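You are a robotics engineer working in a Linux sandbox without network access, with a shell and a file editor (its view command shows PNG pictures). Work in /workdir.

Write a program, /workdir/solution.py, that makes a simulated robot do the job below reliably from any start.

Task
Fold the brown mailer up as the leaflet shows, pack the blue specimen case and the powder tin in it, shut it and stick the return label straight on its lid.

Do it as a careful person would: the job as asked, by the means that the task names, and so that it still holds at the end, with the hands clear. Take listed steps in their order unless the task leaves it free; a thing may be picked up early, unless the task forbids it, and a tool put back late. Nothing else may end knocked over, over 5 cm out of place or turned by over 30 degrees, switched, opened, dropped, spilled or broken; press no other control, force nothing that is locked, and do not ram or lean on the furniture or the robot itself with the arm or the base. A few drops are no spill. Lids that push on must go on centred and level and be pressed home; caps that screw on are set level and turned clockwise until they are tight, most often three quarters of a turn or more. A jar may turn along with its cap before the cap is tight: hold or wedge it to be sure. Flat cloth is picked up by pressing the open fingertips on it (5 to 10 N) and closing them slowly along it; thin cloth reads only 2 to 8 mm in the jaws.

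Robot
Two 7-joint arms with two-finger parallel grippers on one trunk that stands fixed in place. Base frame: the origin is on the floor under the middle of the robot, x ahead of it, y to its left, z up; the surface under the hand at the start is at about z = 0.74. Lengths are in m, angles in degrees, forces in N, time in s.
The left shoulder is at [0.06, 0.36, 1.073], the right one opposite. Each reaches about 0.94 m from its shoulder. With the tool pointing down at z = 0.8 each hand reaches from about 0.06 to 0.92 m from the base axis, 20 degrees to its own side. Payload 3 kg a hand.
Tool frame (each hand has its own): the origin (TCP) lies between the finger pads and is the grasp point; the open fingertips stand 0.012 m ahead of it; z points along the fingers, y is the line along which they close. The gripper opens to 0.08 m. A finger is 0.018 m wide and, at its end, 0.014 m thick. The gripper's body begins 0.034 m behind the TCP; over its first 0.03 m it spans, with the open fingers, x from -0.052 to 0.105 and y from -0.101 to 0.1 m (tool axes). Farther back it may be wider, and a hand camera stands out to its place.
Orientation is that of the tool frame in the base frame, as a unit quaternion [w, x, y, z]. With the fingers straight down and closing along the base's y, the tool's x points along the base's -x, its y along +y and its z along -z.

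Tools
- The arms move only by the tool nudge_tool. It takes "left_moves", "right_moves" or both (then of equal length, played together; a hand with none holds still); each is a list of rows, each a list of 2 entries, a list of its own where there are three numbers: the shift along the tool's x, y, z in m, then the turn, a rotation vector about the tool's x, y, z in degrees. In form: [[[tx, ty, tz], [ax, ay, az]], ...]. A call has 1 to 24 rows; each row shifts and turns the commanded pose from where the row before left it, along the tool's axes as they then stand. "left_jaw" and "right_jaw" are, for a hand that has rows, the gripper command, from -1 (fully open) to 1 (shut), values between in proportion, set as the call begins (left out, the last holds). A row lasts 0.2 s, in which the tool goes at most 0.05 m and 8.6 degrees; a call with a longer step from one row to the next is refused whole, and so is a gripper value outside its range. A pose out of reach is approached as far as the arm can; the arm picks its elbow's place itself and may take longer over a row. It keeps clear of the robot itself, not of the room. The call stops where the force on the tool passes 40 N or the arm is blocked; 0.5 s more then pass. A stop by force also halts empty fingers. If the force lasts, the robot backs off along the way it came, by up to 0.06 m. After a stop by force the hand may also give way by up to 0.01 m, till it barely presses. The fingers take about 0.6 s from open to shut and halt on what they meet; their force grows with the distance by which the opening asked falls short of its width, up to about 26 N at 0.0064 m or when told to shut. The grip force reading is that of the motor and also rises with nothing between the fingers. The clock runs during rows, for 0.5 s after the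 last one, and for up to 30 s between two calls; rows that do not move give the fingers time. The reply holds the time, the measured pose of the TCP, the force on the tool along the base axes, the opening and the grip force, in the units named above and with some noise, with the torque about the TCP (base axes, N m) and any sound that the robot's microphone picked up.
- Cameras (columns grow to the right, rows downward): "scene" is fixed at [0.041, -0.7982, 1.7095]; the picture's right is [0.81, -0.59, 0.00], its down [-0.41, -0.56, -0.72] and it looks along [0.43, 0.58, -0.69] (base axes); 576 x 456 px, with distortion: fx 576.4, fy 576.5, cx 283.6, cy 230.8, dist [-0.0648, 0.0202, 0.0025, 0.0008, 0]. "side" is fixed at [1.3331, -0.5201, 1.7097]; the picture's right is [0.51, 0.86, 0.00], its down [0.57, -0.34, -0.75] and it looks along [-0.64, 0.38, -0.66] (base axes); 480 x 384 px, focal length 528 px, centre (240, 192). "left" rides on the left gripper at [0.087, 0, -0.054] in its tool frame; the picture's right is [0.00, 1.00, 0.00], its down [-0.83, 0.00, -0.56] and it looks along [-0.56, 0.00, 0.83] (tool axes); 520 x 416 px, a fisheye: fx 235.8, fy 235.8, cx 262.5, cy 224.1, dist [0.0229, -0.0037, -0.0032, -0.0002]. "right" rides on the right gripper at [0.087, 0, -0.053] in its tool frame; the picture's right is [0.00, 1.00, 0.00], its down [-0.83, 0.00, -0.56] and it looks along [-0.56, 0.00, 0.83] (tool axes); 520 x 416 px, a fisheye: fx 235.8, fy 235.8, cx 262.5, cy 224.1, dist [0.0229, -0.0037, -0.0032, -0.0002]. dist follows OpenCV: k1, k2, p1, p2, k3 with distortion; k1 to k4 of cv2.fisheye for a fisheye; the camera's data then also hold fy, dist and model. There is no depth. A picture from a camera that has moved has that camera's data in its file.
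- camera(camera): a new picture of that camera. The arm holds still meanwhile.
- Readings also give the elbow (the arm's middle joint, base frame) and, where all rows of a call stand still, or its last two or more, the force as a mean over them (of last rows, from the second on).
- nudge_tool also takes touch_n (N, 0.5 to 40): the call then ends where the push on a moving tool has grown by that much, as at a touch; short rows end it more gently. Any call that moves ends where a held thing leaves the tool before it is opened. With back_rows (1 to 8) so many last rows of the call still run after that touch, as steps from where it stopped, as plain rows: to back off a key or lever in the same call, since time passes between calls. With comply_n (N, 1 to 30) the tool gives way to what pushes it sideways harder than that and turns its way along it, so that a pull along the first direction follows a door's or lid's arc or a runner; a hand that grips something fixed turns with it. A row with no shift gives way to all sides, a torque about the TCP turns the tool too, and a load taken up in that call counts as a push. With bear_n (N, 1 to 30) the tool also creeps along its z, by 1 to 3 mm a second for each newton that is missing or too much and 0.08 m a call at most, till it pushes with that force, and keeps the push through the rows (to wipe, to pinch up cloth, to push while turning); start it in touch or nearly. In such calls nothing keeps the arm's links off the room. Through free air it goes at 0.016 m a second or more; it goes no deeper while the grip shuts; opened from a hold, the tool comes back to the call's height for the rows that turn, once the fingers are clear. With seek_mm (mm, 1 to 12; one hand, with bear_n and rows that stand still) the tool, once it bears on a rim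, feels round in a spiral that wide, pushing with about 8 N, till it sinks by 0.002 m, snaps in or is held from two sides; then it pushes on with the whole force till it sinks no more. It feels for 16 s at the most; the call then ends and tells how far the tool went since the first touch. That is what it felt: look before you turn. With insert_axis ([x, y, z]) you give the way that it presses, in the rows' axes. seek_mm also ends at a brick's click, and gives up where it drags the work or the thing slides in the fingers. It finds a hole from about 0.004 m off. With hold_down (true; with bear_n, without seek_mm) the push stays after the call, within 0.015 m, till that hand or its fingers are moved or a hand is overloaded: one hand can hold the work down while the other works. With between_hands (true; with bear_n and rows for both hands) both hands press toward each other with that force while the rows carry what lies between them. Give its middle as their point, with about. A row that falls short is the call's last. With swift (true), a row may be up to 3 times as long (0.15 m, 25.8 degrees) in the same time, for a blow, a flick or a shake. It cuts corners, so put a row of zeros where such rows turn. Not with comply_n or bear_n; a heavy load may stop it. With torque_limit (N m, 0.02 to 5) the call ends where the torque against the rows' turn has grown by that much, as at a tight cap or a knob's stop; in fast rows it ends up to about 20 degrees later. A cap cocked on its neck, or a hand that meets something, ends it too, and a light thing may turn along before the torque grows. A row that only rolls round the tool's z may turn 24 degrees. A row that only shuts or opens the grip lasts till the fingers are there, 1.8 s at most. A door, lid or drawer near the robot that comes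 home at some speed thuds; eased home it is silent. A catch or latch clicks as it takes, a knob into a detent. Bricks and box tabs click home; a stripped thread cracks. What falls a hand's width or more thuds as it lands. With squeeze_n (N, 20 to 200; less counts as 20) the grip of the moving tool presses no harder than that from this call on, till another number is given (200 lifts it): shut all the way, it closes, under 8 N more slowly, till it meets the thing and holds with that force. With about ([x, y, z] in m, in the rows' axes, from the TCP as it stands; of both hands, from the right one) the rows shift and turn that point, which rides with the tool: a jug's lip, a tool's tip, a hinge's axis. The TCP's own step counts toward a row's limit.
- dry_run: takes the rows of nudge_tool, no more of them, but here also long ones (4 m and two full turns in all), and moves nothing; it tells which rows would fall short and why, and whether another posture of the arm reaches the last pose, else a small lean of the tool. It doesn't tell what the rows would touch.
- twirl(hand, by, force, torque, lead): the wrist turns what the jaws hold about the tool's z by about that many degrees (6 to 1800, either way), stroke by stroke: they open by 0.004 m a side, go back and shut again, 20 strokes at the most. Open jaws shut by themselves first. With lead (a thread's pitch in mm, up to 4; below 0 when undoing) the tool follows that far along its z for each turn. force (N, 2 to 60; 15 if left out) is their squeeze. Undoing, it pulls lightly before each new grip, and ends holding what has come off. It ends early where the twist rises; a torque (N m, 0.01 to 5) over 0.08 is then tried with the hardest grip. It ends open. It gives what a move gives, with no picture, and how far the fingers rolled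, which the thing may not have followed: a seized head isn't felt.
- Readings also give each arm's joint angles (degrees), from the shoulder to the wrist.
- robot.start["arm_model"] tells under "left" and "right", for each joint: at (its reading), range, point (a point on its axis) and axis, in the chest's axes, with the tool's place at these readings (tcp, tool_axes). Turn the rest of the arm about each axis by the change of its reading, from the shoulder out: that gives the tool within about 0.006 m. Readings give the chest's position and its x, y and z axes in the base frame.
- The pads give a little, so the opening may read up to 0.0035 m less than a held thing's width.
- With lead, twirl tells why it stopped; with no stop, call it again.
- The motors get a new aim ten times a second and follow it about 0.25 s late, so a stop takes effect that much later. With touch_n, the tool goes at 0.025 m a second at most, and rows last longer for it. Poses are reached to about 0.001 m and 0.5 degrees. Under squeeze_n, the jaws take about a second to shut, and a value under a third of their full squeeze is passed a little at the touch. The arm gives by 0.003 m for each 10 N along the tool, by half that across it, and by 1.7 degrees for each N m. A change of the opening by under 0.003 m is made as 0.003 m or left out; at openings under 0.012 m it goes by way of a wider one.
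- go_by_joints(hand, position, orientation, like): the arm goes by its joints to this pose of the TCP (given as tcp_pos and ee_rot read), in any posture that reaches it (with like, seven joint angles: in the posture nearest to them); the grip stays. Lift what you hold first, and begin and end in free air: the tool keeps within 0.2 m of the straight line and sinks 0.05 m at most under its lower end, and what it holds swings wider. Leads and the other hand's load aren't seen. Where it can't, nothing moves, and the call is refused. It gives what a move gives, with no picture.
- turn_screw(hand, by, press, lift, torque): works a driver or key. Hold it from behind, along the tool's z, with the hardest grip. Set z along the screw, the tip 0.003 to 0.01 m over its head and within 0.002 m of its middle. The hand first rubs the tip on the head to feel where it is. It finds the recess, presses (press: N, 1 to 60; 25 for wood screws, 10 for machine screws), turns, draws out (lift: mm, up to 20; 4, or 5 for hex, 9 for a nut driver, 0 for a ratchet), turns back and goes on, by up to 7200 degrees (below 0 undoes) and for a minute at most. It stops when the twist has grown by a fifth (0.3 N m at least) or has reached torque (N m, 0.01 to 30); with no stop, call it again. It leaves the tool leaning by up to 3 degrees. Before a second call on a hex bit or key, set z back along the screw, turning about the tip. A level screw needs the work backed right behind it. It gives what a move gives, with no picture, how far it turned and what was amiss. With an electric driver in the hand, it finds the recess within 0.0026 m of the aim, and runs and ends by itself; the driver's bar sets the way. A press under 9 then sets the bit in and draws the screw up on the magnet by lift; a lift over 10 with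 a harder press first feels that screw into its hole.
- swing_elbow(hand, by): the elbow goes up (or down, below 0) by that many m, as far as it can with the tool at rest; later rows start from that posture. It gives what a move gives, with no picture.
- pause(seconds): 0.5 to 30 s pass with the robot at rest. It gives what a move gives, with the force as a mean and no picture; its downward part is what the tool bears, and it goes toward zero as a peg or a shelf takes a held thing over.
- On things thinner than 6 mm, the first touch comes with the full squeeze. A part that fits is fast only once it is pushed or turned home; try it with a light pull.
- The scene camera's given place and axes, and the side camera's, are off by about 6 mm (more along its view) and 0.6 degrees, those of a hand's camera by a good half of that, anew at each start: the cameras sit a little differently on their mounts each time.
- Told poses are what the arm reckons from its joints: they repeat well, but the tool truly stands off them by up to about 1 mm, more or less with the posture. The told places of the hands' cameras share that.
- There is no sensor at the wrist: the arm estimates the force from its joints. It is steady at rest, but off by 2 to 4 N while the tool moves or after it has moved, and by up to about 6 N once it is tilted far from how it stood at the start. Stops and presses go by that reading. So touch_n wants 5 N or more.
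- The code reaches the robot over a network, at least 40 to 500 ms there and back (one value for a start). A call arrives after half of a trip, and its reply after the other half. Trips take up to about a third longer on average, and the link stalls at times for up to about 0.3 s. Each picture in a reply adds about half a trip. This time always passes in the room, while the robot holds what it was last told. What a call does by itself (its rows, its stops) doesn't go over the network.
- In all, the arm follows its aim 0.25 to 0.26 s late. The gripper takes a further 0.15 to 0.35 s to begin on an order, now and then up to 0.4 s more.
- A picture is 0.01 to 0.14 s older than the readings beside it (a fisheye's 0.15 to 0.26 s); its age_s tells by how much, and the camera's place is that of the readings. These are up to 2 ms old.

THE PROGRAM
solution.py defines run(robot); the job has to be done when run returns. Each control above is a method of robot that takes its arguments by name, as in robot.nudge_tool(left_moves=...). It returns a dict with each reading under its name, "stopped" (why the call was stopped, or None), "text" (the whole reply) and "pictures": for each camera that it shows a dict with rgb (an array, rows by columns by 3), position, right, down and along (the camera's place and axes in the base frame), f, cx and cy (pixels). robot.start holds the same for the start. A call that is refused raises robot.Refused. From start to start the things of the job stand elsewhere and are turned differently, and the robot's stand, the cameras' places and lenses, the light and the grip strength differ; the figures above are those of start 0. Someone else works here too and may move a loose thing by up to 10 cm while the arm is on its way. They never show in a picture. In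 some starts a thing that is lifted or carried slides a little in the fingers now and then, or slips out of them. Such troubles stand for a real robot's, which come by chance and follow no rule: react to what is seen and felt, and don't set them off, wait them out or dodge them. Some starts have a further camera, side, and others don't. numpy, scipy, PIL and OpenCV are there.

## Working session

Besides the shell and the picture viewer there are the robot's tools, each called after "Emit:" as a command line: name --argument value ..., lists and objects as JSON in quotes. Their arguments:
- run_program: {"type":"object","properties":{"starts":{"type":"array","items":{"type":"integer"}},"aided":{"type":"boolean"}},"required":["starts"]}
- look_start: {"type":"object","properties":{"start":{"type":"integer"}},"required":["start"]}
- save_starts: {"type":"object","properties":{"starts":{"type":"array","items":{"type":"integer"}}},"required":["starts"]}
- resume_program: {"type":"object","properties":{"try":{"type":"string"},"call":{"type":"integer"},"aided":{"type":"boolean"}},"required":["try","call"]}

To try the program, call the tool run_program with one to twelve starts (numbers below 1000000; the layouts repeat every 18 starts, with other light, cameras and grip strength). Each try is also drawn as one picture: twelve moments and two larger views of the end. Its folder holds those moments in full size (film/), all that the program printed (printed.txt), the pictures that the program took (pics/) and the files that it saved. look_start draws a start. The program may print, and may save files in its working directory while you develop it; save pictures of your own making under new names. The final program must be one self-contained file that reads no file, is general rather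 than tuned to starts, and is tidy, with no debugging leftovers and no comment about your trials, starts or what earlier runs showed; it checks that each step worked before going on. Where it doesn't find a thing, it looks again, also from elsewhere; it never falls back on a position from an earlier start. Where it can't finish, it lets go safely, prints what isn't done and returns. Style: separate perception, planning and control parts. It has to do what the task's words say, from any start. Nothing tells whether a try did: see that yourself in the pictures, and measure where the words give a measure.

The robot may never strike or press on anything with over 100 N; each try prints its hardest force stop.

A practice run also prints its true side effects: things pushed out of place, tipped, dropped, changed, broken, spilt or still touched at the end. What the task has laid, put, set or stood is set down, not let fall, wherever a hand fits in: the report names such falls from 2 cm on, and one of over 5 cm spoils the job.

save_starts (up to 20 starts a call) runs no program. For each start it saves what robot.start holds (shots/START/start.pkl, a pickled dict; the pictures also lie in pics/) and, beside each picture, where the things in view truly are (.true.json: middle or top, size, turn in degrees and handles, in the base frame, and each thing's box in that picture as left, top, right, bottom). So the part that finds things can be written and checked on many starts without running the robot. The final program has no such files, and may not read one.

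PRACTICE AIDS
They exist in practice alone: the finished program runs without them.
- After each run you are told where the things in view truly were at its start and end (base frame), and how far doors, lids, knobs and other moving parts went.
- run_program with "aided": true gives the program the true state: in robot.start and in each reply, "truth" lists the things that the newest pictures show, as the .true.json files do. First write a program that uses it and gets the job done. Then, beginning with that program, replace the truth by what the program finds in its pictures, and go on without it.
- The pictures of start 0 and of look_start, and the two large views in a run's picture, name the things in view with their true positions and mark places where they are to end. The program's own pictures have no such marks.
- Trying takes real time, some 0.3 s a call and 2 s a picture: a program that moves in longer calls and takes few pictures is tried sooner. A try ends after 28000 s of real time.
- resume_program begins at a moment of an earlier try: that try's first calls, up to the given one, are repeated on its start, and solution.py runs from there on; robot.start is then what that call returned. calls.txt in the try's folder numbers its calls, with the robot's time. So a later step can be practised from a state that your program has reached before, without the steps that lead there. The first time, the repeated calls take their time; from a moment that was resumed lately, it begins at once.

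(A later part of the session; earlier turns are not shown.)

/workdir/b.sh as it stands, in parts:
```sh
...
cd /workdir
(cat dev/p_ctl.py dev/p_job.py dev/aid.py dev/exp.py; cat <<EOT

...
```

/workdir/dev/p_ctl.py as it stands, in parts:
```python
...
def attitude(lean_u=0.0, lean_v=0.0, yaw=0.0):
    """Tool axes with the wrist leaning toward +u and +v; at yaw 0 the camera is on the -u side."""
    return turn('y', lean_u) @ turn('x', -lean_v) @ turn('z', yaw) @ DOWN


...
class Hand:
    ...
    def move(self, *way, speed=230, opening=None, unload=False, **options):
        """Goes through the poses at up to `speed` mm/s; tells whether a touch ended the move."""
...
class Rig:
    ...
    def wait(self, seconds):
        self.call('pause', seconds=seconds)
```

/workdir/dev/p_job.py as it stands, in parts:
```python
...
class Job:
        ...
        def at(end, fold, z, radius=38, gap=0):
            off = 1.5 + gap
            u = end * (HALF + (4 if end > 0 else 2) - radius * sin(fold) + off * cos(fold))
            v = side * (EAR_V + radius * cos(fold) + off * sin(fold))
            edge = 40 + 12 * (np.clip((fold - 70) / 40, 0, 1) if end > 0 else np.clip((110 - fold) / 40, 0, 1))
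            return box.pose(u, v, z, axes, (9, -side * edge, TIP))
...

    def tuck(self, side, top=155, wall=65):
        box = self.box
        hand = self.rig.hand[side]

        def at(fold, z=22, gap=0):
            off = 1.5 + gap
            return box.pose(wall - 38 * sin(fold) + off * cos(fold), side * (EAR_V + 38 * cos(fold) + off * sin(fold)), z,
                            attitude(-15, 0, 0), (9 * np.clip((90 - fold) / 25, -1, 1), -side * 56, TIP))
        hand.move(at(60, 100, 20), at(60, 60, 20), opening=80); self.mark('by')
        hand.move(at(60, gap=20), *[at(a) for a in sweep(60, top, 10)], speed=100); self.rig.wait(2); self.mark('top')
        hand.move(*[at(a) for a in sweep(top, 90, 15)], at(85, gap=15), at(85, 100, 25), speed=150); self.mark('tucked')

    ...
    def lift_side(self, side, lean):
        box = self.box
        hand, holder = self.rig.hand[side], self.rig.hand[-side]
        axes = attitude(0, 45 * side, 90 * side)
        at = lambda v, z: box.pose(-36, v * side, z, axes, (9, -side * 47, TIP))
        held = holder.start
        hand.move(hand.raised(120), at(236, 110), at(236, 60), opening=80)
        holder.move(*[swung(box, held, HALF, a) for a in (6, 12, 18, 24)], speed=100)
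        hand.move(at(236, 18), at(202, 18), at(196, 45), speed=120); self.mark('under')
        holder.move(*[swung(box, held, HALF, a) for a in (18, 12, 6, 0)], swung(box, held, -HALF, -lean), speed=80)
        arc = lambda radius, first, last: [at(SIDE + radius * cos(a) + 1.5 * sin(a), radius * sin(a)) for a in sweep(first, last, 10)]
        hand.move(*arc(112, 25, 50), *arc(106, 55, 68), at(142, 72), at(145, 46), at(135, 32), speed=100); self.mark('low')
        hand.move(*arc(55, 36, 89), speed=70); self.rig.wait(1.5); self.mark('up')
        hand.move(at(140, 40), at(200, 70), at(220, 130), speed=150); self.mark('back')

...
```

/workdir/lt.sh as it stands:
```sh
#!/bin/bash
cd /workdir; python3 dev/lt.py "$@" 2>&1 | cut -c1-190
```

```bash
cd /workdir && cat dev/sim.py dev/lt.py
```

```text
"""Local stand-in for the robot: my own rough model of mailer and hands."""
import os,warnings; os.environ['MUJOCO_GL']='disable'
import numpy as np, mujoco, cv2, copy, pickle
from scipy.spatial.transform import Rotation as Rot
def mir(P,su=1,sv=1): return [(su*u,sv*v) for u,v in P]
EAR=[(55.5,85),(113.5,85),(111.5,108),(99,132),(60,132),(55.5,128)]
WING=[(118,76.8),(120,88),(126,100),(136,112),(149,123),(161,131),(191,131),(208,76.8)]
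PAN={'base':(None,None,None,[(-51.5,-88.3),(51.5,-88.3),(51.5,88.3),(-51.5,88.3)],0),
 'front wall':('base',(-51.5,0),(0,1),[(-51.5,-85),(-114.3,-85),(-114.3,85),(-51.5,85)],170),
 'back wall':('base',(51.5,0),(0,-1),[(51.5,-85),(114.3,-85),(114.3,85),(51.5,85)],170),
 'lid':('back wall',(114.3,0),(0,-1),[(114.3,-77.5),(214.3,-77.5),(214.3,77.5),(114.3,77.5)],155),
 'tuck flap':('lid',(214.3,0),(0,-1),[(214.3,-71),(255,-71),(268,-58),(268,58),(255,71),(214.3,71)],142)}
for n,s in (('left',1),('right',-1)):
    PAN[n+' front ear']=('front wall',(-84,85*s),(s,0),mir(EAR,-1,s),58)
    PAN[n+' back ear']=('back wall',(84,85*s),(s,0),mir(EAR,1,s),58)
    PAN[n+' lid wing']=('lid',(163,76.8*s),(s,0),mir(WING,1,s),90)
    PAN[n+' outer wall']=('base',(0,88.3*s),(s,0),mir([(-53,88.3),(53,88.3),(53,151.4),(-53,151.4)],1,s),106)
    PAN[n+' wall top']=(n+' outer wall',(0,151.4*s),(s,0),mir([(-49,151.4),(49,151.4),(49,158.1),(-49,158.1)],1,s),98)
    PAN[n+' inner wall']=(n+' wall top',(0,158.1*s),(s,0),mir([(-49,158.1),(49,158.1),(46.5,219.2),(-46.5,219.2)],1,s),98)
def f(*a): return ' '.join('%.6g'%x for x in a)
DOWN=np.array([[-1.,0,0],[0,1,0],[0,0,-1]])
class Refused(Exception): pass
class Sim:
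    Refused=Refused
    def __init__(s,x=.535,y=-.007,yaw=-3,keep=.56,k=.16,gam=.5,edge=.365,mu=.65,mut=.45,feeder=(.574,-.346,4),case=(.519,.277,-102),tin=(.634,.325),log=True,seed=0,noise=.0004):
        s.keep=keep; s.log=log; s.rng=np.random.default_rng(seed); s.noise=noise; s.edge=edge
        A='';
        def body(n):
            nonlocal A
            par,piv,ax,P,L=PAN[n]; P=np.array(P)/1e3
            A+=f'<mesh name="{n}" vertex="{f(*[c for u,v in P for z in (-.0015,.0015) for c in (u,v,z)])}"/>'
            if par is None: t=f'<body name="{n}" pos="{f(x,y,.7415)}" euler="0 0 {yaw}"><freejoint/>'
            else:
                kk=k*(L/170)**gam
                t=f'<body name="{n}"><joint name="{n}" pos="{f(piv[0]/1e3,piv[1]/1e3,0)}" axis="{f(*ax,0)}" stiffness="{kk}" damping="{kk*.04}" frictionloss="{kk*.022}" armature="2e-5" range="-70 175" solreflimit=".004 1" solimplimit=".99 .999 .001"/>'
            t+=f'<geom name="{n}" type="mesh" mesh="{n}" density="170" friction=".62" rgba=".75 .58 .36 1"/>'
            if 'inner' in n: t+=f'<site name="{n}" pos="{f(0,.2192*np.sign(P[0,1]),0)}"/>'
            if par is None: t+=''.join(f'<site name="slot {m}" pos="{f(0,.0816*q,.0019)}"/>' for m,q in (('left',1),('right',-1)))
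            return t+''.join(body(c) for c in PAN if PAN[c][0]==n)+'</body>'
        B=body('base'); H=''; E=''; U=''
        def box(n,a,b,c,col='.9 .9 .9 1',ex=''): return f'<geom name="{n}" type="box" pos="{f(*[(p[0]+p[1])/2e3 for p in (a,b,c)])}" size="{f(*[abs(p[0]-p[1])/2e3 for p in (a,b,c)])}" rgba="{col}" {ex}/>'
        def hull(n,secs):
            nonlocal A
            A+=f'<mesh name="{n}" vertex="{f(*[c/1e3 for z,x0,x1,y0,y1 in secs for xx in (x0,x1) for yy in (y0,y1) for c in (xx,yy,z)])}"/>'
        hull('hb',[(-34,-19,19,-100,100),(-50,-26,26,-102,102),(-100,-31,31,-100,100),(-110,-31,31,-45,45)])
        hull('f1',[(12.2,-8,8,2,13),(11.2,-9,9,2,14),(-36,-10.5,10.5,3,26)]); hull('f-1',[(12.2,-8,8,-2,-13),(11.2,-9,9,-2,-14),(-36,-10.5,10.5,-3,-26)])
        for h,col in (('left','.6 .8 1 1'),('right','1 .7 .7 1')):
            ex='mass="0" friction=".4"'
            H+=f'<body name="{h}" gravcomp="1"><inertial pos="0 0 0" mass="3" diaginertia=".02 .02 .02"/>'+''.join(f'<joint name="{h}{i}" type="slide" axis="{a}" damping="250"/>' for i,a in enumerate(('1 0 0','0 1 0','0 0 1')))+f'<joint name="{h}r" type="ball" damping="1.6"/>'
            H+=f'<geom name="{h} body" type="mesh" mesh="hb" rgba="{col}" {ex}/>'+box(h+' block',(-53,-25),(-17,17),(-45,-83),'.2 .2 .2 1',ex)+box(h+' cam',(80,114),(-15,15),(-50,-83),'.3 .3 .3 1',ex)+box(h+' bracket',(25,90),(-12,12),(-68,-83),'.3 .3 .3 1',ex)
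            H+=f'<geom name="{h} link7" type="cylinder" size=".045 .04" pos="0 0 -.15" rgba="{col}" {ex}/><geom name="{h} link6" type="cylinder" size=".055 .06" pos="0 0 -.25" rgba="{col}" {ex}/>'
            for q in (1,-1):
                H+=f'<body name="{h} f{q}" gravcomp="1"><joint name="{h} f{q}" type="slide" axis="0 {q} 0" range="0 .04" damping="60" armature=".2"/><geom name="{h} finger{q}" type="mesh" mesh="f{q}" mass=".05" friction="{mu}" rgba=".35 .35 .4 1"/>'+''.join(f'<geom name="{h} finger{q}#{a}{c}" type="sphere" size=".002" pos="{a*.007} {q*.002} {.002+c*.008}" mass="0" friction="{mu}" rgba=".3 .3 .3 1"/>' for a in (-1,0,1) for c in (-1,0,1))+'</body>'
            H+='</body>'; E+=f'<joint joint1="{h} f1" joint2="{h} f-1" solref=".004 1" solimp=".99 .999 .001"/><connect name="tab {h}" site1="{h} inner wall" site2="slot {h}" active="false" solref=".01 1"/>'
            U+=f'<exclude body1="{h} f1" body2="{h} f-1"/><exclude body1="{h} outer wall" body2="{h} inner wall"/>'
        xml=f'''<mujoco><option timestep=".001" integrator="implicitfast" cone="elliptic" impratio="10" noslip_iterations="3"><flag multiccd="enable"/></option>
<default><geom solref=".004 1" solimp=".98 .998 .0005"/></default><asset>{A}</asset><worldbody>
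{box('table',(edge*1e3,1300),(-900,900),(700,740),'.85 .85 .7 1',f'friction="{mut}" priority="1"')}
<geom name="feeder" type="box" size=".06 .059 .0375" pos="{f(feeder[0],feeder[1],.7775)}" euler="0 0 {feeder[2]}" rgba=".25 .25 .3 1"/>
<geom name="leaflet" type="box" size=".002 .21 .15" pos=".885 -.02 .876" euler="0 25 0" rgba="1 1 1 1"/>
<body name="blue specimen case" pos="{f(case[0],case[1],.749)}" euler="0 0 {case[2]}"><freejoint/><geom name="case" type="box" size=".038 .024 .009" mass=".04" friction=".45" rgba=".1 .3 .9 1"/></body>
<body name="powder tin" pos="{f(tin[0],tin[1],.749)}"><freejoint/><geom name="tin" type="cylinder" size=".0245 .009" mass=".04" friction=".45" rgba=".6 .6 .6 1"/></body>
{B}{H}</worldbody><equality>{E}</equality><contact>{U}</contact></mujoco>'''
        s.m=m=mujoco.MjModel.from_xml_string(xml); s.d=d=mujoco.MjData(m)
        s.J=[n for n in PAN if n!='base']; s.qa=np.array([m.joint(n).qposadr[0] for n in s.J])
        s.h={}
        for h,p in (('left',(.5916,.3554,1.0518)),('right',(.516,-.1548,1.0747))):
            j=m.joint(h+'0'); o=dict(q=j.qposadr[0],v=j.dofadr[0],p=np.array(p),R=DOWN.copy(),w=.08,wc=.08,F=np.zeros(3),hold=None,sq=26.)
            d.qpos[o['q']:o['q']+3]=p; d.qpos[o['q']+3:o['q']+7]=[0,0,1,0]; d.qpos[o['q']+7:o['q']+9]=.04; s.h[h]=o
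        s.gn=[m.geom(i).name for i in range(m.ngeom)]; s.hits={}; s.frames=[]; s.calls=0; s.sound=''
        mujoco.mj_forward(m,d); s.start=s.reply(None)
    def state(s): return pickle.dumps((s.d.qpos.copy(),s.d.qvel.copy(),s.m.qpos_spring.copy(),s.d.eq_active.copy(),s.h,s.d.time))
    def restore(s,b):
        s.d.qpos[:],s.d.qvel[:],s.m.qpos_spring[:],s.d.eq_active[:],s.h,s.d.time=pickle.loads(b); mujoco.mj_forward(s.m,s.d); s.start=s.reply(None)
    def pose(s,h):
        o=s.h[h]; R=np.zeros(9); mujoco.mju_quat2Mat(R,s.d.qpos[o['q']+3:o['q']+7]); return s.d.qpos[o['q']:o['q']+3].copy(),R.reshape(3,3)
    def tick(s,vel={}):
        m,d=s.m,s.d; dt=.004
        for h,o in s.h.items():
            v,w=vel.get(h,(np.zeros(3),np.zeros(3)))
            if o['hold'] is not None and h not in vel:
                ax,n=o['hold']; v=ax*np.clip((n+o['F']@ax)*.002,-.01,.01)
            o['p']=o['p']+v*dt
            if w.any():
                q=np.zeros(4); a=np.linalg.norm(w); mujoco.mju_axisAngle2Quat(q,w/a,a*dt); Q=np.zeros(9); mujoco.mju_quat2Mat(Q,q); o['R']=Q.reshape(3,3)@o['R']
            p,R=s.pose(h); e=o['p']-p; z=R[:,2]; F=6600*e-3300*z*(z@e); D=R.T@o['R']; r=.5*np.array([D[2,1]-D[1,2],D[0,2]-D[2,0],D[1,0]-D[0,1]])
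            d.qfrc_applied[o['v']:o['v']+3]=F+250*v; d.qfrc_applied[o['v']+3:o['v']+6]=34*r+1.6*(R.T@w)
            o['F']=.8*o['F']+.2*d.qfrc_constraint[o['v']:o['v']+3]
            o['wc']+=np.clip(o['w']-o['wc'],-.13*dt,.13*dt)
            d.qfrc_applied[o['v']+6:o['v']+8]=np.clip((o['wc']-d.qpos[o['q']+7]-d.qpos[o['q']+8])*4000,-o['sq'],26)
        q=d.qpos[s.qa]; r=m.qpos_spring[s.qa]
        m.qpos_spring[s.qa]=np.minimum(np.maximum(r,np.minimum(q-.227,np.where(q>0,s.keep*q,9))),q+.4)
        mujoco.mj_step(m,d,4)
    def watch(s):
        m,d=s.m,s.d; F=np.zeros(6); acc={}
        for i in range(d.ncon):
            a,b=sorted((s.gn[d.contact.geom1[i]].split('#')[0],s.gn[d.contact.geom2[i]].split('#')[0]))
            if any(k in a+b for k in ('body','block','cam','bracket','link','finger','feeder','leaflet')):
                mujoco.mj_contactForce(m,d,i,F); k=(a+'~'+b).replace('finger-1','f').replace('finger1','f'); acc[k]=acc.get(k,0)+F[0]
        for k,v in acc.items(): s.hits[k]=max(s.hits.get(k,0),v)
        for h in s.h:
            e=m.equality('tab '+h).id
            if not d.eq_active[e] and np.linalg.norm(d.site(h+' inner wall').xpos-d.site('slot '+h).xpos)<.002: d.eq_active[e]=1; s.sound='a click'
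    def idle(s,t):
        for i in range(int(t/.02)):
            for j in range(5): s.tick()
            s.watch()
    def nudge_tool(s,left_moves=None,right_moves=None,left_jaw=None,right_jaw=None,touch_n=None,bear_n=None,hold_down=False,insert_axis=None,squeeze_n=None,**kw):
        assert not kw,kw
        mv={h:r for h,r in (('left',left_moves),('right',right_moves)) if r}; stop=None; n=len(list(mv.values())[0]); assert n<=24
        for h,j in (('left',left_jaw),('right',right_jaw)):
            if h in mv:
                s.h[h]['hold']=None
                if j is not None: s.h[h]['w']=.04*(1-j) if j<1 else -.01
                if squeeze_n: s.h[h]['sq']=min(26,squeeze_n)
        F0={h:s.h[h]['F'].copy() for h in mv}; goal={h:(s.h[h]['p'].copy(),s.h[h]['R'].copy()) for h in mv}
        for i in range(n):
            vel={}; T=.2
            for h in mv:
                t,r=np.array(mv[h][i][0],float),np.array(mv[h][i][1],float)
                if np.linalg.norm(t)>.05 or (np.linalg.norm(r)>8.6 and (r[0] or r[1] or abs(r[2])>24)): raise Refused('long row')
                if touch_n: T=max(T,np.ceil(np.linalg.norm(t)/.025/.02)*.02)
                vel[h]=(s.h[h]['R']@t,s.h[h]['R']@np.radians(r))
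            for k in range(int(round(T/.02))):
                V={h:(v/T,w/T) for h,(v,w) in vel.items()}
                if bear_n:
                    for h in mv:
                        o=s.h[h]; ax=o['R']@np.array(insert_axis if insert_axis is not None else (0,0,1.)); miss=bear_n+o['F']@ax
                        V[h]=(V[h][0]+ax*np.clip(miss*.002,-.03,.03),V[h][1])
                for j in range(5): s.tick(V)
                s.watch()
                for h,o in s.h.items():
                    if np.linalg.norm(o['F'])>40: stop=f'stopped in row {i+1} ({h} hand): the force on the tool passed its limit at {np.linalg.norm(o["F"]):.0f} N'
                    elif touch_n and h in mv and np.linalg.norm(o['F']-F0[h])>touch_n: stop=f'stopped in row {i+1} ({h} hand): the force on the tool changed by as much as was asked'
                if stop: break
            if stop:
                for h in mv: s.h[h]['p'],s.h[h]['R']=s.pose(h)
                break
        if hold_down and not stop:
            for h in mv: o=s.h[h]; o['hold']=(o['R']@np.array(insert_axis if insert_axis is not None else (0,0,1.)),bear_n)
        s.idle(.5); return s.reply(stop)
    def pause(s,seconds): s.idle(min(seconds,1)); return s.reply(None)
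    def camera(s,camera): r=s.reply(None); r['pictures']={camera:None}; return r
    def truth(s):
        d=s.d; T=[]
        for n,name in (('base','brown mailer'),('blue specimen case',)*2,('powder tin',)*2):
            b=d.body(n); R=b.xmat.reshape(3,3); T.append(dict(name=name,centre=b.xpos.round(4).tolist(),yaw=round(np.degrees(np.arctan2(-R[1,1],-R[0,1])),1) if n=='base' else round(np.degrees(np.arctan2(R[1,0],R[0,0]))),tilt=round(np.degrees(np.arccos(min(1,R[2,2]))),1)))
        for n,q in zip(s.J,s.qa):
            b=d.body(n); R=b.xmat.reshape(3,3); T.append(dict(name='brown mailer '+n,now=round(np.degrees(d.qpos[q]),1),pivot=d.joint(n).xanchor.tolist(),axis=d.joint(n).xaxis.tolist()))
        return T
    def reply(s,stop):
        r=dict(stopped=stop,text=s.sound,clock=s.d.time,pictures={},truth=s.truth()); s.sound=''; s.calls+=1
        for h,o in s.h.items():
            p,R=s.pose(h); r[h+'_tcp_pos']=p.tolist(); r[h+'_ee_rot']=s.d.qpos[o['q']+3:o['q']+7].tolist(); r[h+'_ft_force']=o['F'].round(1).tolist()
            r[h+'_gripper_width']=round(float(s.d.qpos[o['q']+7]+s.d.qpos[o['q']+8]),4); r[h+'_grasp_force']=-s.d.qfrc_applied[o['v']+6]
        return r
    def gap(s):
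        a=[i for i,n in enumerate(s.gn) if '#' not in n and n.startswith('left') and not n[5:] in [k[5:] for k in PAN]]; b=[i for i,n in enumerate(s.gn) if '#' not in n and n.startswith('right') and not n[6:] in [k[6:] for k in PAN]]
        return min(mujoco.mj_geomDistance(s.m,s.d,i,j,.3,None) or 1 for i in a for j in b)
    def report(s,tag=''):
        T=s.truth(); short=lambda k:''.join(w[0] for w in k.split()[2:])
        print('%-10s t%.0f'%(tag,s.d.time),np.round(T[0]['centre'],3),T[0]['yaw'],'tilt',T[0]['tilt'],' '.join('%s=%.0f'%(short(t['name']),t['now']) for t in T[3:] if abs(t['now'])>2.5),'gap%.0f'%(s.gap()*1e3))
        if s.hits: print('      ',', '.join('%s %.1f'%(k.replace('left','L').replace('right','R'),v) for k,v in s.hits.items() if v>.05))
        s.hits={}
    def hulls(s):
        from scipy.spatial import ConvexHull
        m=s.m; s.H=[]
        for i in range(m.ngeom):
            z=m.geom_size[i]; t=m.geom_type[i]
            if t==7: k=m.geom_dataid[i]; V=m.mesh_vert[m.mesh_vertadr[k]:m.mesh_vertadr[k]+m.mesh_vertnum[k]].astype(float)
            elif t in (6,2): z=z if t==6 else z[0]; V=np.array([[x,y,w] for x in (-1,1) for y in (-1,1) for w in (-1,1)])*z
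            elif t==6: V=np.array([[x,y,w] for x in (-1,1) for y in (-1,1) for w in (-1,1)])*z
            else: V=np.array([[z[0]*np.cos(a),z[0]*np.sin(a),w*z[1]] for a in np.arange(12)*np.pi/6 for w in (-1,1)])
            c=ConvexHull(V); s.H.append((V,c.simplices,c.equations[:,:3]))
    def shot(s,tag='',az=-130,el=25,size=.5,at=None,W=320,H=260,hide=('leaflet',)):
        m,d=s.m,s.d; at=d.body('base').xpos+[.02,0,.07] if at is None else np.array(at); a,e=np.radians([az,el])
        n=np.array([np.cos(a)*np.cos(e),np.sin(a)*np.cos(e),np.sin(e)]); r=np.cross([0,0,1],n); r/=np.linalg.norm(r); u=np.cross(n,r)
        if not hasattr(s,'H'): s.hulls()
        Z=np.full((H,W),-9.); g=np.full((H,W),-1); im=np.full((H,W,3),.3); A=np.array([r*W/size,-u*W/size,n]); jj,ii=np.meshgrid(np.arange(W),np.arange(H)); L=np.array([-.4,-.3,.85])
        for i,(V,T,N) in enumerate(s.H):
            if '#' in s.gn[i] or s.gn[i] in hide or (s.gn[i]=='feeder' and el<15): continue
            R=d.geom_xmat[i].reshape(3,3); P=(V@R.T+d.geom_xpos[i]-at)@A.T+[W/2,H/2,0]; N=N@R.T
            for t,nn in zip(T,N):
                if nn@n<1e-3: continue
                Q=P[t]; k=np.zeros((H,W),np.uint8); cv2.fillConvexPoly(k,np.round(Q[:,:2]*16).astype(np.int32),1,8,4); k=k>0
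                try: c=np.linalg.solve(np.c_[Q[:,:2],np.ones(3)],Q[:,2])
                except Exception: continue
                z=np.clip(c[0]*jj[k]+c[1]*ii[k]+c[2],Q[:,2].min(),Q[:,2].max()); w=z>Z[k]; y,x=ii[k][w],jj[k][w]
                Z[y,x]=z[w]; g[y,x]=i; im[y,x]=m.geom_rgba[i,:3]*(.62+.38*(nn@L))
        ed=(g!=np.roll(g,1,0))|(g!=np.roll(g,1,1)); im[ed]*=.45; im=(im*255).clip(0,255).astype(np.uint8)
        cv2.putText(im,tag,(3,12),0,.45,(255,60,60),1); s.frames.append(im)
    def film(s,path='v/a.png',cols=4):
        F=s.frames; F=F+[F[0]*0]*(-len(F)%cols); cv2.imwrite(path,np.vstack([np.hstack(F[i:i+cols]) for i in range(0,len(F),cols)])[:,:,::-1])
"""local test: python3 dev/lt.py FROM 'step;step' [views] [k=v ...]   (state saved under each step's name)"""
import sys,time,traceback; sys.path.insert(0,'dev')
from sim import Sim
for n in ('p_ctl','p_job','aid','exp'): exec(compile(open('dev/%s.py'%n).read(),n,'exec'))
kw=dict(x=.42,y=-.03,yaw=0); kw.update({a.split('=')[0]:eval(a.split('=')[1]) for a in sys.argv[4:]})
r=Sim(**kw); tag=''.join(sys.argv[4:])
if sys.argv[1]!='-': r.restore(open('st/'+sys.argv[1]+tag,'rb').read())
if len(sys.argv)>3: VIEWS[:]=[dict(az=v[0],el=v[1],size=v[2] if len(v)>2 else .5) for v in eval(sys.argv[3])]
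j=Job(r); j.box=j.locate(); j.site=Frame(.42,-.02,0)
for h in r.h: H=j.rig.hand[1 if h=='left' else -1]; H.aim=(r.h[h]['p'].copy(),r.h[h]['R'].copy()); H.loaded=np.linalg.norm(r.h[h]['F'])>3
try:
    for s in sys.argv[2].split(';'):
        eval('j.'+s+('' if '(' in s else '()')); open('st/'+''.join(c for c in s if c.isalnum() or c in '_-')+tag,'wb').write(r.state())
except Trouble as e: print('TROUBLE',e); j.mark('trouble')
if r.frames: r.film()
```

```bash
cd /workdir && cat dev/geo.py && cat runs/032_start0/printed.txt | cut -c1-200 | tail -40
```

```text
import numpy as np, cv2, json, pickle
from scipy.spatial.transform import Rotation as Rot
def project(cam, P):
    P=np.asarray(P,float); sh=P.shape[:-1]
    d=P.reshape(-1,3)-np.asarray(cam['position'])
    x=d@np.asarray(cam['right']); y=d@np.asarray(cam['down']); z=d@np.asarray(cam['along'])
    f=cam['f']; fy=cam.get('fy',f); k=cam.get('dist'); m=cam.get('model')
    if m=='fisheye':
        r=np.hypot(x,y); th=np.arctan2(r,z); t2=th*th
        td=th*(1+t2*(k[0]+t2*(k[1]+t2*(k[2]+t2*k[3]))))
        s=td/np.maximum(r,1e-9); u=x*s; v=y*s
    else:
        z=np.maximum(z,1e-3); u=x/z; v=y/z
        if k is not None:
            r2=u*u+v*v; g=1+r2*(k[0]+r2*(k[1]+r2*k[4]))
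            u,v=u*g+2*k[2]*u*v+k[3]*(r2+2*u*u), v*g+k[2]*(r2+2*v*v)+2*k[3]*u*v
    return np.stack([cam['cx']+f*u,cam['cy']+fy*v],-1).reshape(sh+(2,))
def rays(cam, uv):
    uv=np.asarray(uv,float).reshape(-1,2)
    f=cam['f']; fy=cam.get('fy',f); k=cam.get('dist'); m=cam.get('model')
    u=(uv[:,0]-cam['cx'])/f; v=(uv[:,1]-cam['cy'])/fy
    if m=='fisheye':
        td=np.hypot(u,v); th=td.copy()
        for _ in range(12):
            t2=th*th; th=td/(1+t2*(k[0]+t2*(k[1]+t2*(k[2]+t2*k[3]))))
        s=np.sin(th)/np.maximum(td,1e-9); d=np.stack([u*s,v*s,np.cos(th)],-1)
    else:
        x,y=u.copy(),v.copy()
        if k is not None:
            for _ in range(10):
                r2=x*x+y*y; g=1+r2*(k[0]+r2*(k[1]+r2*k[4]))
                x=(u-2*k[2]*x*y-k[3]*(r2+2*x*x))/g; y=(v-k[2]*(r2+2*y*y)-2*k[3]*x*y)/g
        d=np.stack([x,y,np.ones_like(x)],-1); d/=np.linalg.norm(d,axis=1,keepdims=True)
    return d@np.array([cam['right'],cam['down'],cam['along']])
def on_plane(cam,uv,z):
    d=rays(cam,uv); p=np.asarray(cam['position']); return p+d*((z-p[2])/d[:,2])[:,None]
def tri(cams,uvs):
    A=np.zeros((3,3)); b=np.zeros(3)
    for c,uv in zip(cams,uvs):
        d=rays(c,uv)[0]; M=np.eye(3)-np.outer(d,d); A+=M; b+=M@np.asarray(c['position'])
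    return np.linalg.solve(A,b)
def load(path):
    c=json.load(open(path.replace('.png','.json'))); c['rgb']=cv2.imread(path)[:,:,::-1].copy(); return c
def warp(cam,o,ex,ey,w,h):
    j,i=np.meshgrid(np.arange(w),np.arange(h))
    P=np.asarray(o)+j[...,None]*np.asarray(ex)+i[...,None]*np.asarray(ey)
    uv=project(cam,P).astype(np.float32)
    return cv2.remap(cam['rgb'],uv[...,0],uv[...,1],cv2.INTER_CUBIC)
def save(p,rgb): cv2.imwrite(p,np.ascontiguousarray(rgb[:,:,::-1]))
holding  t188 [0.43, -0.02, 0.742] 0.6 tilt 0 rfe=86 fw=88 row=44 rbe=67 bw=66 F [-3  3  0] [-2 -2  9] w 39.8 2.9
before   t198 [0.43, -0.021, 0.741] 0.6 tilt 0 rfe=86 fw=88 row=44 rbe=67 bw=66 F [-2 -1  4] [-1 -1  7] w 79.8 2.9
90       t201 [0.431, -0.021, 0.741] 0.3 tilt 0 lfe=89 rfe=86 fw=88 row=44 rbe=67 F [0 5 2] [ 0 -1  8] w 79.8 2.9
150      t207 [0.43, -0.021, 0.741] 1.0 tilt 0 lfe=149 rfe=86 fw=88 row=44 rbe=67 bw=66 F [-1  2  2] [-1 -2  7] w 80.1 2.9
front ear t210 [0.43, -0.021, 0.742] 1.0 tilt 0 rfe=86 fw=88 row=44 lfe=85 rbe=67 F [-2  2  3] [ 0 -2  7] w 79.8 2.9
behind   t213 [0.43, -0.021, 0.741] 0.6 tilt 0 rfe=86 fw=88 lfe=85 row=44 rbe=67 F [-2  2  3] [ 0 -1  6] w 79.8 2.9
60       t216 [0.43, -0.021, 0.742] 0.6 tilt 0 lfe=85 rfe=86 fw=88 lbe=58 row=39 rbe=67 F [-1  3  4] [-1 -2  7] w 80.1 2.9
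top      t221 [0.43, -0.021, 0.741] 0.6 tilt 0 lfe=85 rfe=86 fw=88 lbe=121 row=39 rbe=67 bw=74 F [0 3 3] [-1 -2  7] w 79.8 2.9
back ear t224 [0.43, -0.021, 0.741] 1.0 tilt 0 rfe=86 fw=88 row=39 rbe=67 lfe=85 lbe=68 F [0 3 2] [ 0 -2  7] w 79.8 2.9
near     t228 [0.43, -0.021, 0.741] 0.6 tilt 0 rfe=86 lbe=68 fw=88 lfe=85 row=39 rbe=67 bw=72 F [-2  2  6] [-1  0  7] w 48.9 2.9
touch    t230 [0.43, -0.021, 0.742] 1.0 tilt 0 rfe=86 lbe=68 fw=88 lfe=85 row=39 rbe=67 bw=72 F [-2  1  7] [ 0 -1  1] w 48.9 2.9
[14.2 91.9 73.2]
drag     t236 [0.43, -0.021, 0.742] 1.0 tilt 0 rfe=86 lfe=84 lbe=68 fw=87 row=15 rbe=65 bw=87 F [ 2  1 14] [-1 -2  0] w 48.4 2.9
[-1.1 92.  70.5]
press    t239 [0.43, -0.021, 0.742] 1.0 tilt 0 rfe=86 lfe=84 lbe=68 fw=88 row=15 rbe=66 bw=87 F [ 0  3 22] [ 0 -2  0] w 48.1 2.9
loose    t241 [0.43, -0.021, 0.741] 1.0 tilt 0 rfe=86 lfe=84 lbe=68 fw=87 row=15 rbe=66 bw=87 F [ 0  4 21] [0 0 0] w 48.6 39.8
half     t251 [0.433, -0.005, 0.741] 0.3 tilt 0 lfe=114 lbe=97 rfe=86 row=5 rbe=66 riw=7 fw=88 F [ 1  6 22] [ 2 -2  2] w 48.6 54.9
over     t253 [0.433, -0.005, 0.741] 0.3 tilt 0 lfe=114 rfe=86 lbe=97 rbe=66 row=5 fw=88 bw=91 F [ 1  6 22] [ 1 -1  4] w 48.6 54.9
55       t255 [0.432, -0.006, 0.741] 0.3 tilt 0 rfe=86 lfe=114 lbe=97 rbe=66 row=5 fw=88 bw=91 F [ 2  4 21] [0 0 4] w 48.6 54.9
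42       t257 [0.432, -0.006, 0.741] 0.3 tilt 0 rfe=86 lfe=114 rbe=66 lbe=97 row=5 fw=88 bw=91 F [ 1  5 20] [ 1 -1  2] w 48.6 54.9
28       t259 [0.432, -0.006, 0.741] 0.3 tilt 0 rfe=86 rbe=66 lfe=114 row=5 lbe=97 fw=88 riw=7 F [ 1  4 20] [0 0 2] w 48.6 41.9
18       t261 [0.432, -0.006, 0.741] 0.3 tilt 0 rfe=86 row=5 rbe=66 lfe=114 lbe=97 riw=7 fw=88 F [ 1  4 20] [0 1 1] w 48.4 27.8
10       t263 [0.432, -0.006, 0.741] 0.3 tilt 0 rfe=74 row=5 rbe=66 lfe=114 lbe=97 riw=7 fw=88 F [ 1  4 20] [0 1 1] w 48.6 17.9
pinch    t266 [0.431, -0.009, 0.742] 0.3 tilt 0 rfe=76 rbe=66 row=5 lfe=113 lbe=96 riw=7 fw=87 F [ 0  1 17] [1 6 1] w 48.6 6.0
taken
bear     t270 [0.431, -0.009, 0.741] 0.3 tilt 0 rfe=80 rbe=66 lfe=112 lbe=92 fw=93 riw=7 F [ 0  2 16] [ 5  6 23] w 47.6 4.7
.0002, 0.0002, 1.0732]
chest axes: [[1.0, 0.0, 0.0003], [0.0, 1.0, -0.0002], [-0.0003, 0.0002, 1.0]]
```

View /workdir/start0/pics/000_scene.png

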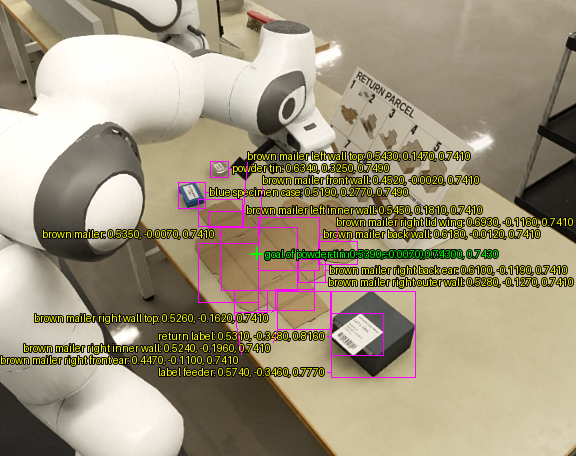

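```bash
cd /workdir && ls v pics | head -50; ./lt.sh A "left.move(j.left.raised(130));hold_front(-1);ears(1);tuck(1)" "[(-130,25,.5),(60,30,.5)]"
```

```text
pics:

v:
a.png
b.png
holding    t83 [ 0.425 -0.021  0.742] -89.1 tilt 0.1 fw=90 bw=79 gap188
       front wall~R f 52.0
150        t95 [ 0.424 -0.021  0.742] -88.4 tilt 0.1 fw=90 bw=79 lfe=146 gap83
       front wall~R f 52.0, L f~L front ear 3.8
110        t101 [ 0.425 -0.022  0.742] -89.2 tilt 0.1 fw=90 bw=86 lfe=84 lbe=107 gap89
       front wall~R f 52.0, L f~L front ear 3.0, L back ear~L f 3.2
ears       t103 [ 0.425 -0.022  0.742] -89.2 tilt 0.1 fw=90 bw=79 lfe=84 lbe=62 gap207
       front wall~R f 52.0, L back ear~L f 2.6
by         t106 [ 0.425 -0.022  0.742] -89.2 tilt 0.1 fw=90 bw=79 lfe=84 lbe=62 gap127
       front wall~R f 52.0
top        t110 [ 0.428 -0.024  0.742] -91.4 tilt 0.1 fw=90 bw=63 lfe=84 lbe=146 llw=27 gap54
       front wall~R f 52.3, L back ear~L f 3.4, L block~L lid wing 8.1, lid~R body 0.9, R body~R lid wing 0.5
tucked     t113 [ 0.425 -0.022  0.742] -89.5 tilt 0.1 fw=90 bw=79 lfe=84 lbe=84 llw=27 gap119
       front wall~R f 52.1, L back ear~L f 3.6
```

View /workdir/v/a.png

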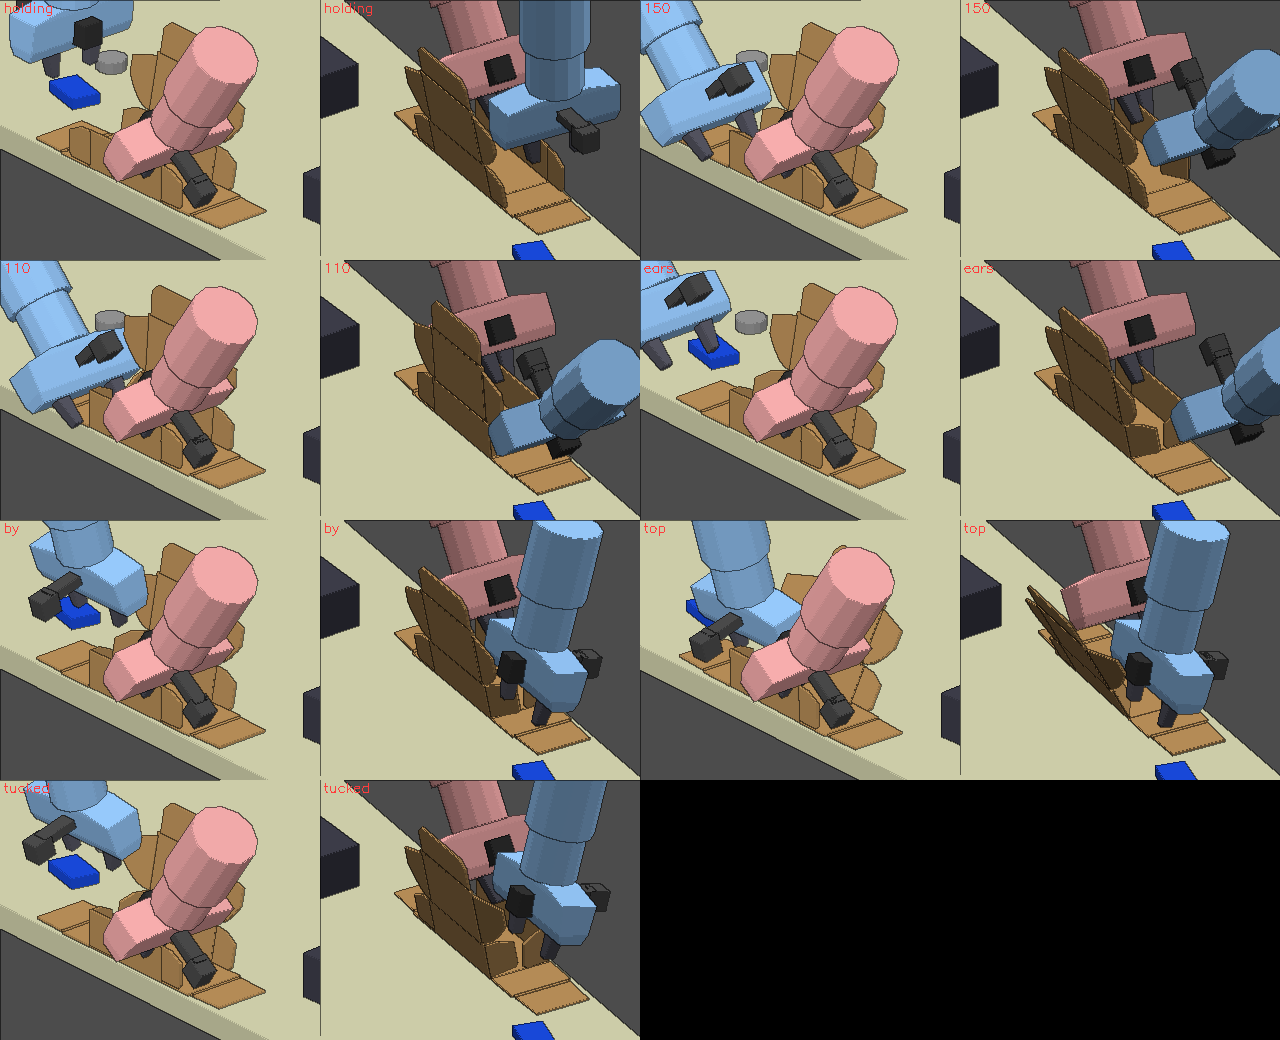

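```bash
cd /workdir && python3 - <<'E'
import re
s=open('dev/sim.py').read()
s=s.replace("kk=k*(L/170)**gam","kk=k*(L/170)**gam*(1.5 if 'top' in n or 'inner' in n else 1)")
s=s.replace("        s.h={}\n","        s.keep=np.array([keep*(.89 if n=='back wall' else 1) for n in s.J])\n        s.h={}\n")
open('dev/sim.py','w').write(s)
s=open('dev/p_job.py').read()
s=s.replace("def tuck(self, side, top=155, wall=65):","def tuck(self, side, top=155, wall=65, lean=25):")
s=s.replace("def at(fold, z=22, gap=0):","def at(fold, z=26, gap=0):").replace("attitude(-15, 0, 0), (9 * np.clip","attitude(-lean, 0, 0), (9 * np.clip")
s=s.replace("at(142, 72), at(145, 46), at(135, 32), speed=100)","at(150, 80), at(160, 60), at(160, 32), at(140, 28), speed=100)")
open('dev/p_job.py','w').write(s)
E
rm -f st/*; time ./lt.sh - "take_front_wall;back_wall;front_wall" "[]" | tail -4; cp st/front_wall st/A;  ./lt.sh A "left.move(j.left.raised(130));hold_front(-1);ears(1);tuck(1);let_go(-1);hold_front(1);ears(-1);tuck(-1);lift_side(-1,8)" "[]"
```

```text
143        t62 [ 0.42  -0.02   0.742] -89.3 tilt 0.1 fw=136 bw=66 gap70
       L f~L inner wall 23.1, front wall~R f 3.8
free       t64 [ 0.42  -0.02   0.742] -89.2 tilt 0.1 fw=77 bw=66 gap93
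       front wall~R f 4.2, L f~L inner wall 22.3
holding    t72 [ 0.42  -0.021  0.742] -89.1 tilt 0.1 fw=90 bw=68 gap188
       front wall~R f 52.0
150        t83 [ 0.419 -0.021  0.742] -88.5 tilt 0.1 fw=90 bw=68 lfe=146 gap83
       front wall~R f 52.0, L f~L front ear 3.5
110        t90 [ 0.42  -0.022  0.742] -89.2 tilt 0.1 fw=90 bw=76 lfe=84 lbe=106 gap89
       front wall~R f 52.0, L f~L front ear 3.0, L back ear~L f 3.0
ears       t92 [ 0.42  -0.022  0.742] -89.2 tilt 0.1 fw=90 bw=68 lfe=84 lbe=61 gap207
       front wall~R f 52.0, L back ear~L f 2.0
by         t95 [ 0.42  -0.022  0.742] -89.2 tilt 0.1 fw=90 bw=68 lfe=84 lbe=61 gap124
       front wall~R f 52.0
top        t99 [ 0.421 -0.023  0.742] -89.9 tilt 0.1 fw=90 bw=58 lfe=84 lbe=148 gap52
       front wall~R f 52.1, L back ear~L f 4.2
tucked     t102 [ 0.42  -0.022  0.742] -89.4 tilt 0.1 fw=90 bw=68 lfe=84 lbe=85 gap116
       front wall~R f 52.0, L back ear~L f 3.5
holding    t111 [ 0.422 -0.021  0.742] -88.9 tilt 0.1 fw=90 bw=68 lfe=84 lbe=85 gap216
       front wall~R f 52.0, front wall~L f 52.0
150        t122 [ 0.421 -0.021  0.742] -89.6 tilt 0.2 fw=90 bw=68 lfe=83 lbe=85 rfe=146 gap83
       front wall~L f 52.0, R f~R front ear 3.7
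110        t129 [ 0.422 -0.02   0.742] -88.9 tilt 0.1 fw=90 bw=76 lfe=83 lbe=85 rfe=83 rbe=105 gap89
       front wall~L f 52.0, R f~R front ear 3.0, R back ear~R f 3.0
ears       t131 [ 0.422 -0.02   0.742] -88.8 tilt 0.1 fw=90 bw=68 lfe=83 lbe=85 rfe=83 rbe=60 gap206
       front wall~L f 52.0, R back ear~R f 2.1
by         t134 [ 0.422 -0.02   0.742] -88.8 tilt 0.1 fw=90 bw=68 lfe=83 lbe=85 rfe=83 rbe=60 gap123
       front wall~L f 52.0
top        t138 [ 0.423 -0.019  0.742] -88.2 tilt 0.1 fw=90 bw=58 lfe=83 lbe=85 rfe=83 rbe=147 gap52
       front wall~L f 52.1, R back ear~R f 4.2
tucked     t141 [ 0.423 -0.019  0.742] -88.5 tilt 0.1 fw=90 bw=68 lfe=83 lbe=85 rfe=82 rbe=85 gap115
       front wall~L f 52.0, R back ear~R f 3.6
under      t148 [ 0.426 -0.02   0.762] -88.8 tilt 22.6 fw=91 bw=64 lfe=83 lbe=85 rfe=82 rbe=85 row=10 rwt=4 riw=3 gap216
       front wall~L f 52.0, R f~R inner wall 0.6
TROUBLE the right hand was stopped in row 15 (right hand): the force on the tool passed its limit at 40 N
trouble    t153 [ 0.423 -0.016  0.744] -88.3 tilt 2.7 fw=85 bw=67 lfe=83 lbe=85 rfe=83 rbe=85 row=16 rwt=56 riw=-24 gap171
       front wall~L f 52.0, R f~R inner wall 28.9, R body~R inner wall 16.5
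real	0m21.995s
user	0m21.734s
sys	0m0.051s
```

```bash
cd /workdir && python3 - <<'E'
s=open('dev/p_job.py').read()
a=s.index("        hand.move(*arc(112, 25, 50), *arc(106"); b=s.index("        hand.move(at(140, 40), at(200, 70)")
s=s[:a]+"""        hand.move(*arc(112, 25, 50), *arc(106, 55, 68), speed=100); self.mark('68')
        hand.move(*arc(85, 66, 66), *arc(52, 64, 64), speed=100); self.mark('low')
        hand.move(*arc(52, 66, 89), speed=70); self.rig.wait(1.5); self.mark('up')
"""+s[b:]
open('dev/p_job.py','w').write(s)
E
./lt.sh tuck-1 "lift_side(-1,8)" "[(180,5,.45)]"; cat runs/030_start0/printed.txt | cut -c1-170 | head -20
```

```text
under      t148 [ 0.426 -0.02   0.762] -88.9 tilt 22.6 fw=91 bw=64 lfe=83 lbe=85 rfe=82 rbe=85 row=11 rwt=4 riw=4 gap213
       front wall~L f 52.0, R f~R inner wall 0.5
68         t151 [ 0.422 -0.02   0.742] -88.7 tilt 0.1 fw=82 bw=68 lfe=83 lbe=85 rfe=83 rbe=85 row=62 rwt=8 riw=6 gap170
       front wall~L f 52.0, R f~R inner wall 0.8
low        t153 [ 0.422 -0.02   0.742] -88.7 tilt 0.1 fw=82 bw=67 lfe=83 lbe=85 rfe=83 rbe=85 row=63 gap131
       front wall~L f 52.0, R f~R inner wall 1.7, R f~R wall top 1.9, R f~R outer wall 1.9
up         t155 [ 0.423 -0.019  0.742] -88.6 tilt 0.1 fw=82 bw=67 lfe=83 lbe=85 rfe=89 rbe=89 row=88 gap113
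       front wall~L f 52.0, R f~R outer wall 2.0
back       t157 [ 0.422 -0.02   0.742] -88.8 tilt 0.1 fw=82 bw=68 lfe=83 lbe=85 rfe=83 rbe=85 row=49 gap261
       front wall~L f 52.0, R f~R outer wall 1.6, R body~R inner wall 0.4
holding  t111 [0.43, -0.02, 0.742] 1.0 tilt 0 fw=90 bw=66 F [-1  3 12] [0 1 2] w 2.9 0.0
before   t120 [0.43, -0.02, 0.742] 1.0 tilt 0 fw=90 bw=66 F [-3  1 10] [ 0 -1  3] w 2.9 80.1
90       t123 [0.431, -0.019, 0.742] 1.3 tilt 0 rfe=88 fw=90 bw=66 F [-3  1 10] [-1 -3  5] w 2.9 79.8
150      t129 [0.431, -0.02, 0.741] 1.0 tilt 0 rfe=151 fw=90 bw=66 F [-3  1 10] [ 1 -1  2] w 2.9 80.1
front ear t132 [0.431, -0.02, 0.741] 1.0 tilt 0 fw=90 rfe=86 bw=66 F [-3  2 10] [ 2 -2  3] w 2.9 80.1
behind   t134 [0.431, -0.02, 0.741] 1.0 tilt 0 fw=90 rfe=86 F [-3  2 10] [ 1 -2  2] w 2.9 80.1
60       t137 [0.43, -0.02, 0.741] 1.0 tilt 0 rfe=86 rbe=57 fw=90 bw=82 F [-2  3 11] [ 1 -4  4] w 2.9 80.1
top      t143 [0.431, -0.02, 0.742] 1.0 tilt 0 rfe=86 fw=90 rbe=119 bw=76 F [-2  3 10] [ 1 -3  4] w 2.9 80.1
back ear t146 [0.431, -0.02, 0.742] 1.0 tilt 0 fw=90 rfe=86 rbe=67 bw=73 F [-1  3 10] [ 2 -2  2] w 2.9 80.1
pitched  t150 [0.434, -0.02, 0.761] 1.0 tilt 22 fw=92 bw=71 rfe=86 F [-3  0  1] [ 2 -1  2] w 2.9 80.1
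under    t152 [0.434, -0.02, 0.761] 0.7 tilt 22 fw=92 riw=5 rwt=5 bw=70 row=8 rfe=86 F [0 2 1] [ 2 -4  3] w 2.9 80.1
down     t155 [0.433, -0.019, 0.742] 1.6 tilt 0 fw=77 riw=7 rwt=8 row=17 rfe=86 bw=70 F [0 2 9] [ 1 -2  3] w 3.1 79.8
arc      t158 [0.432, -0.02, 0.742] 1.0 tilt 0 fw=77 riw=6 rwt=7 rfe=86 row=62 bw=66 F [0 3 7] [ 1 -3  4] w 2.9 80.1
low      t160 [0.432, -0.02, 0.742] 1.0 tilt 0 fw=78 rfe=86 rwt=3 row=42 bw=66 rbe=67 F [0 5 9] [ 2 -2  4] w 2.9 80.1
60       t162 [0.432, -0.02, 0.742] 1.0 tilt 0 fw=78 rfe=86 row=58 rbe=72 bw=66 F [0 5 8] [ 3 -3  2] w 2.9 80.1
up       t166 [0.432, -0.02, 0.742] 1.0 tilt 0 rfe=89 fw=78 row=88 rbe=88 bw=65 F [ 0  5 10] [ 2 -4  4] w 2.9 80.1
back     t169 [0.431, -0.02, 0.742] 1.0 tilt 0 fw=78 bw=65 rfe=86 F [-1  2  9] [1 0 3] w 2.9 80.1
TROUBLE the right hand fell 71 mm short
trouble  t178 [0.43, -0.02, 0.742] 0.6 tilt 0 fw=88 bw=66 rfe=86 row=45 F [-3  4 11] [0 1 2] w 2.9 49.9
```

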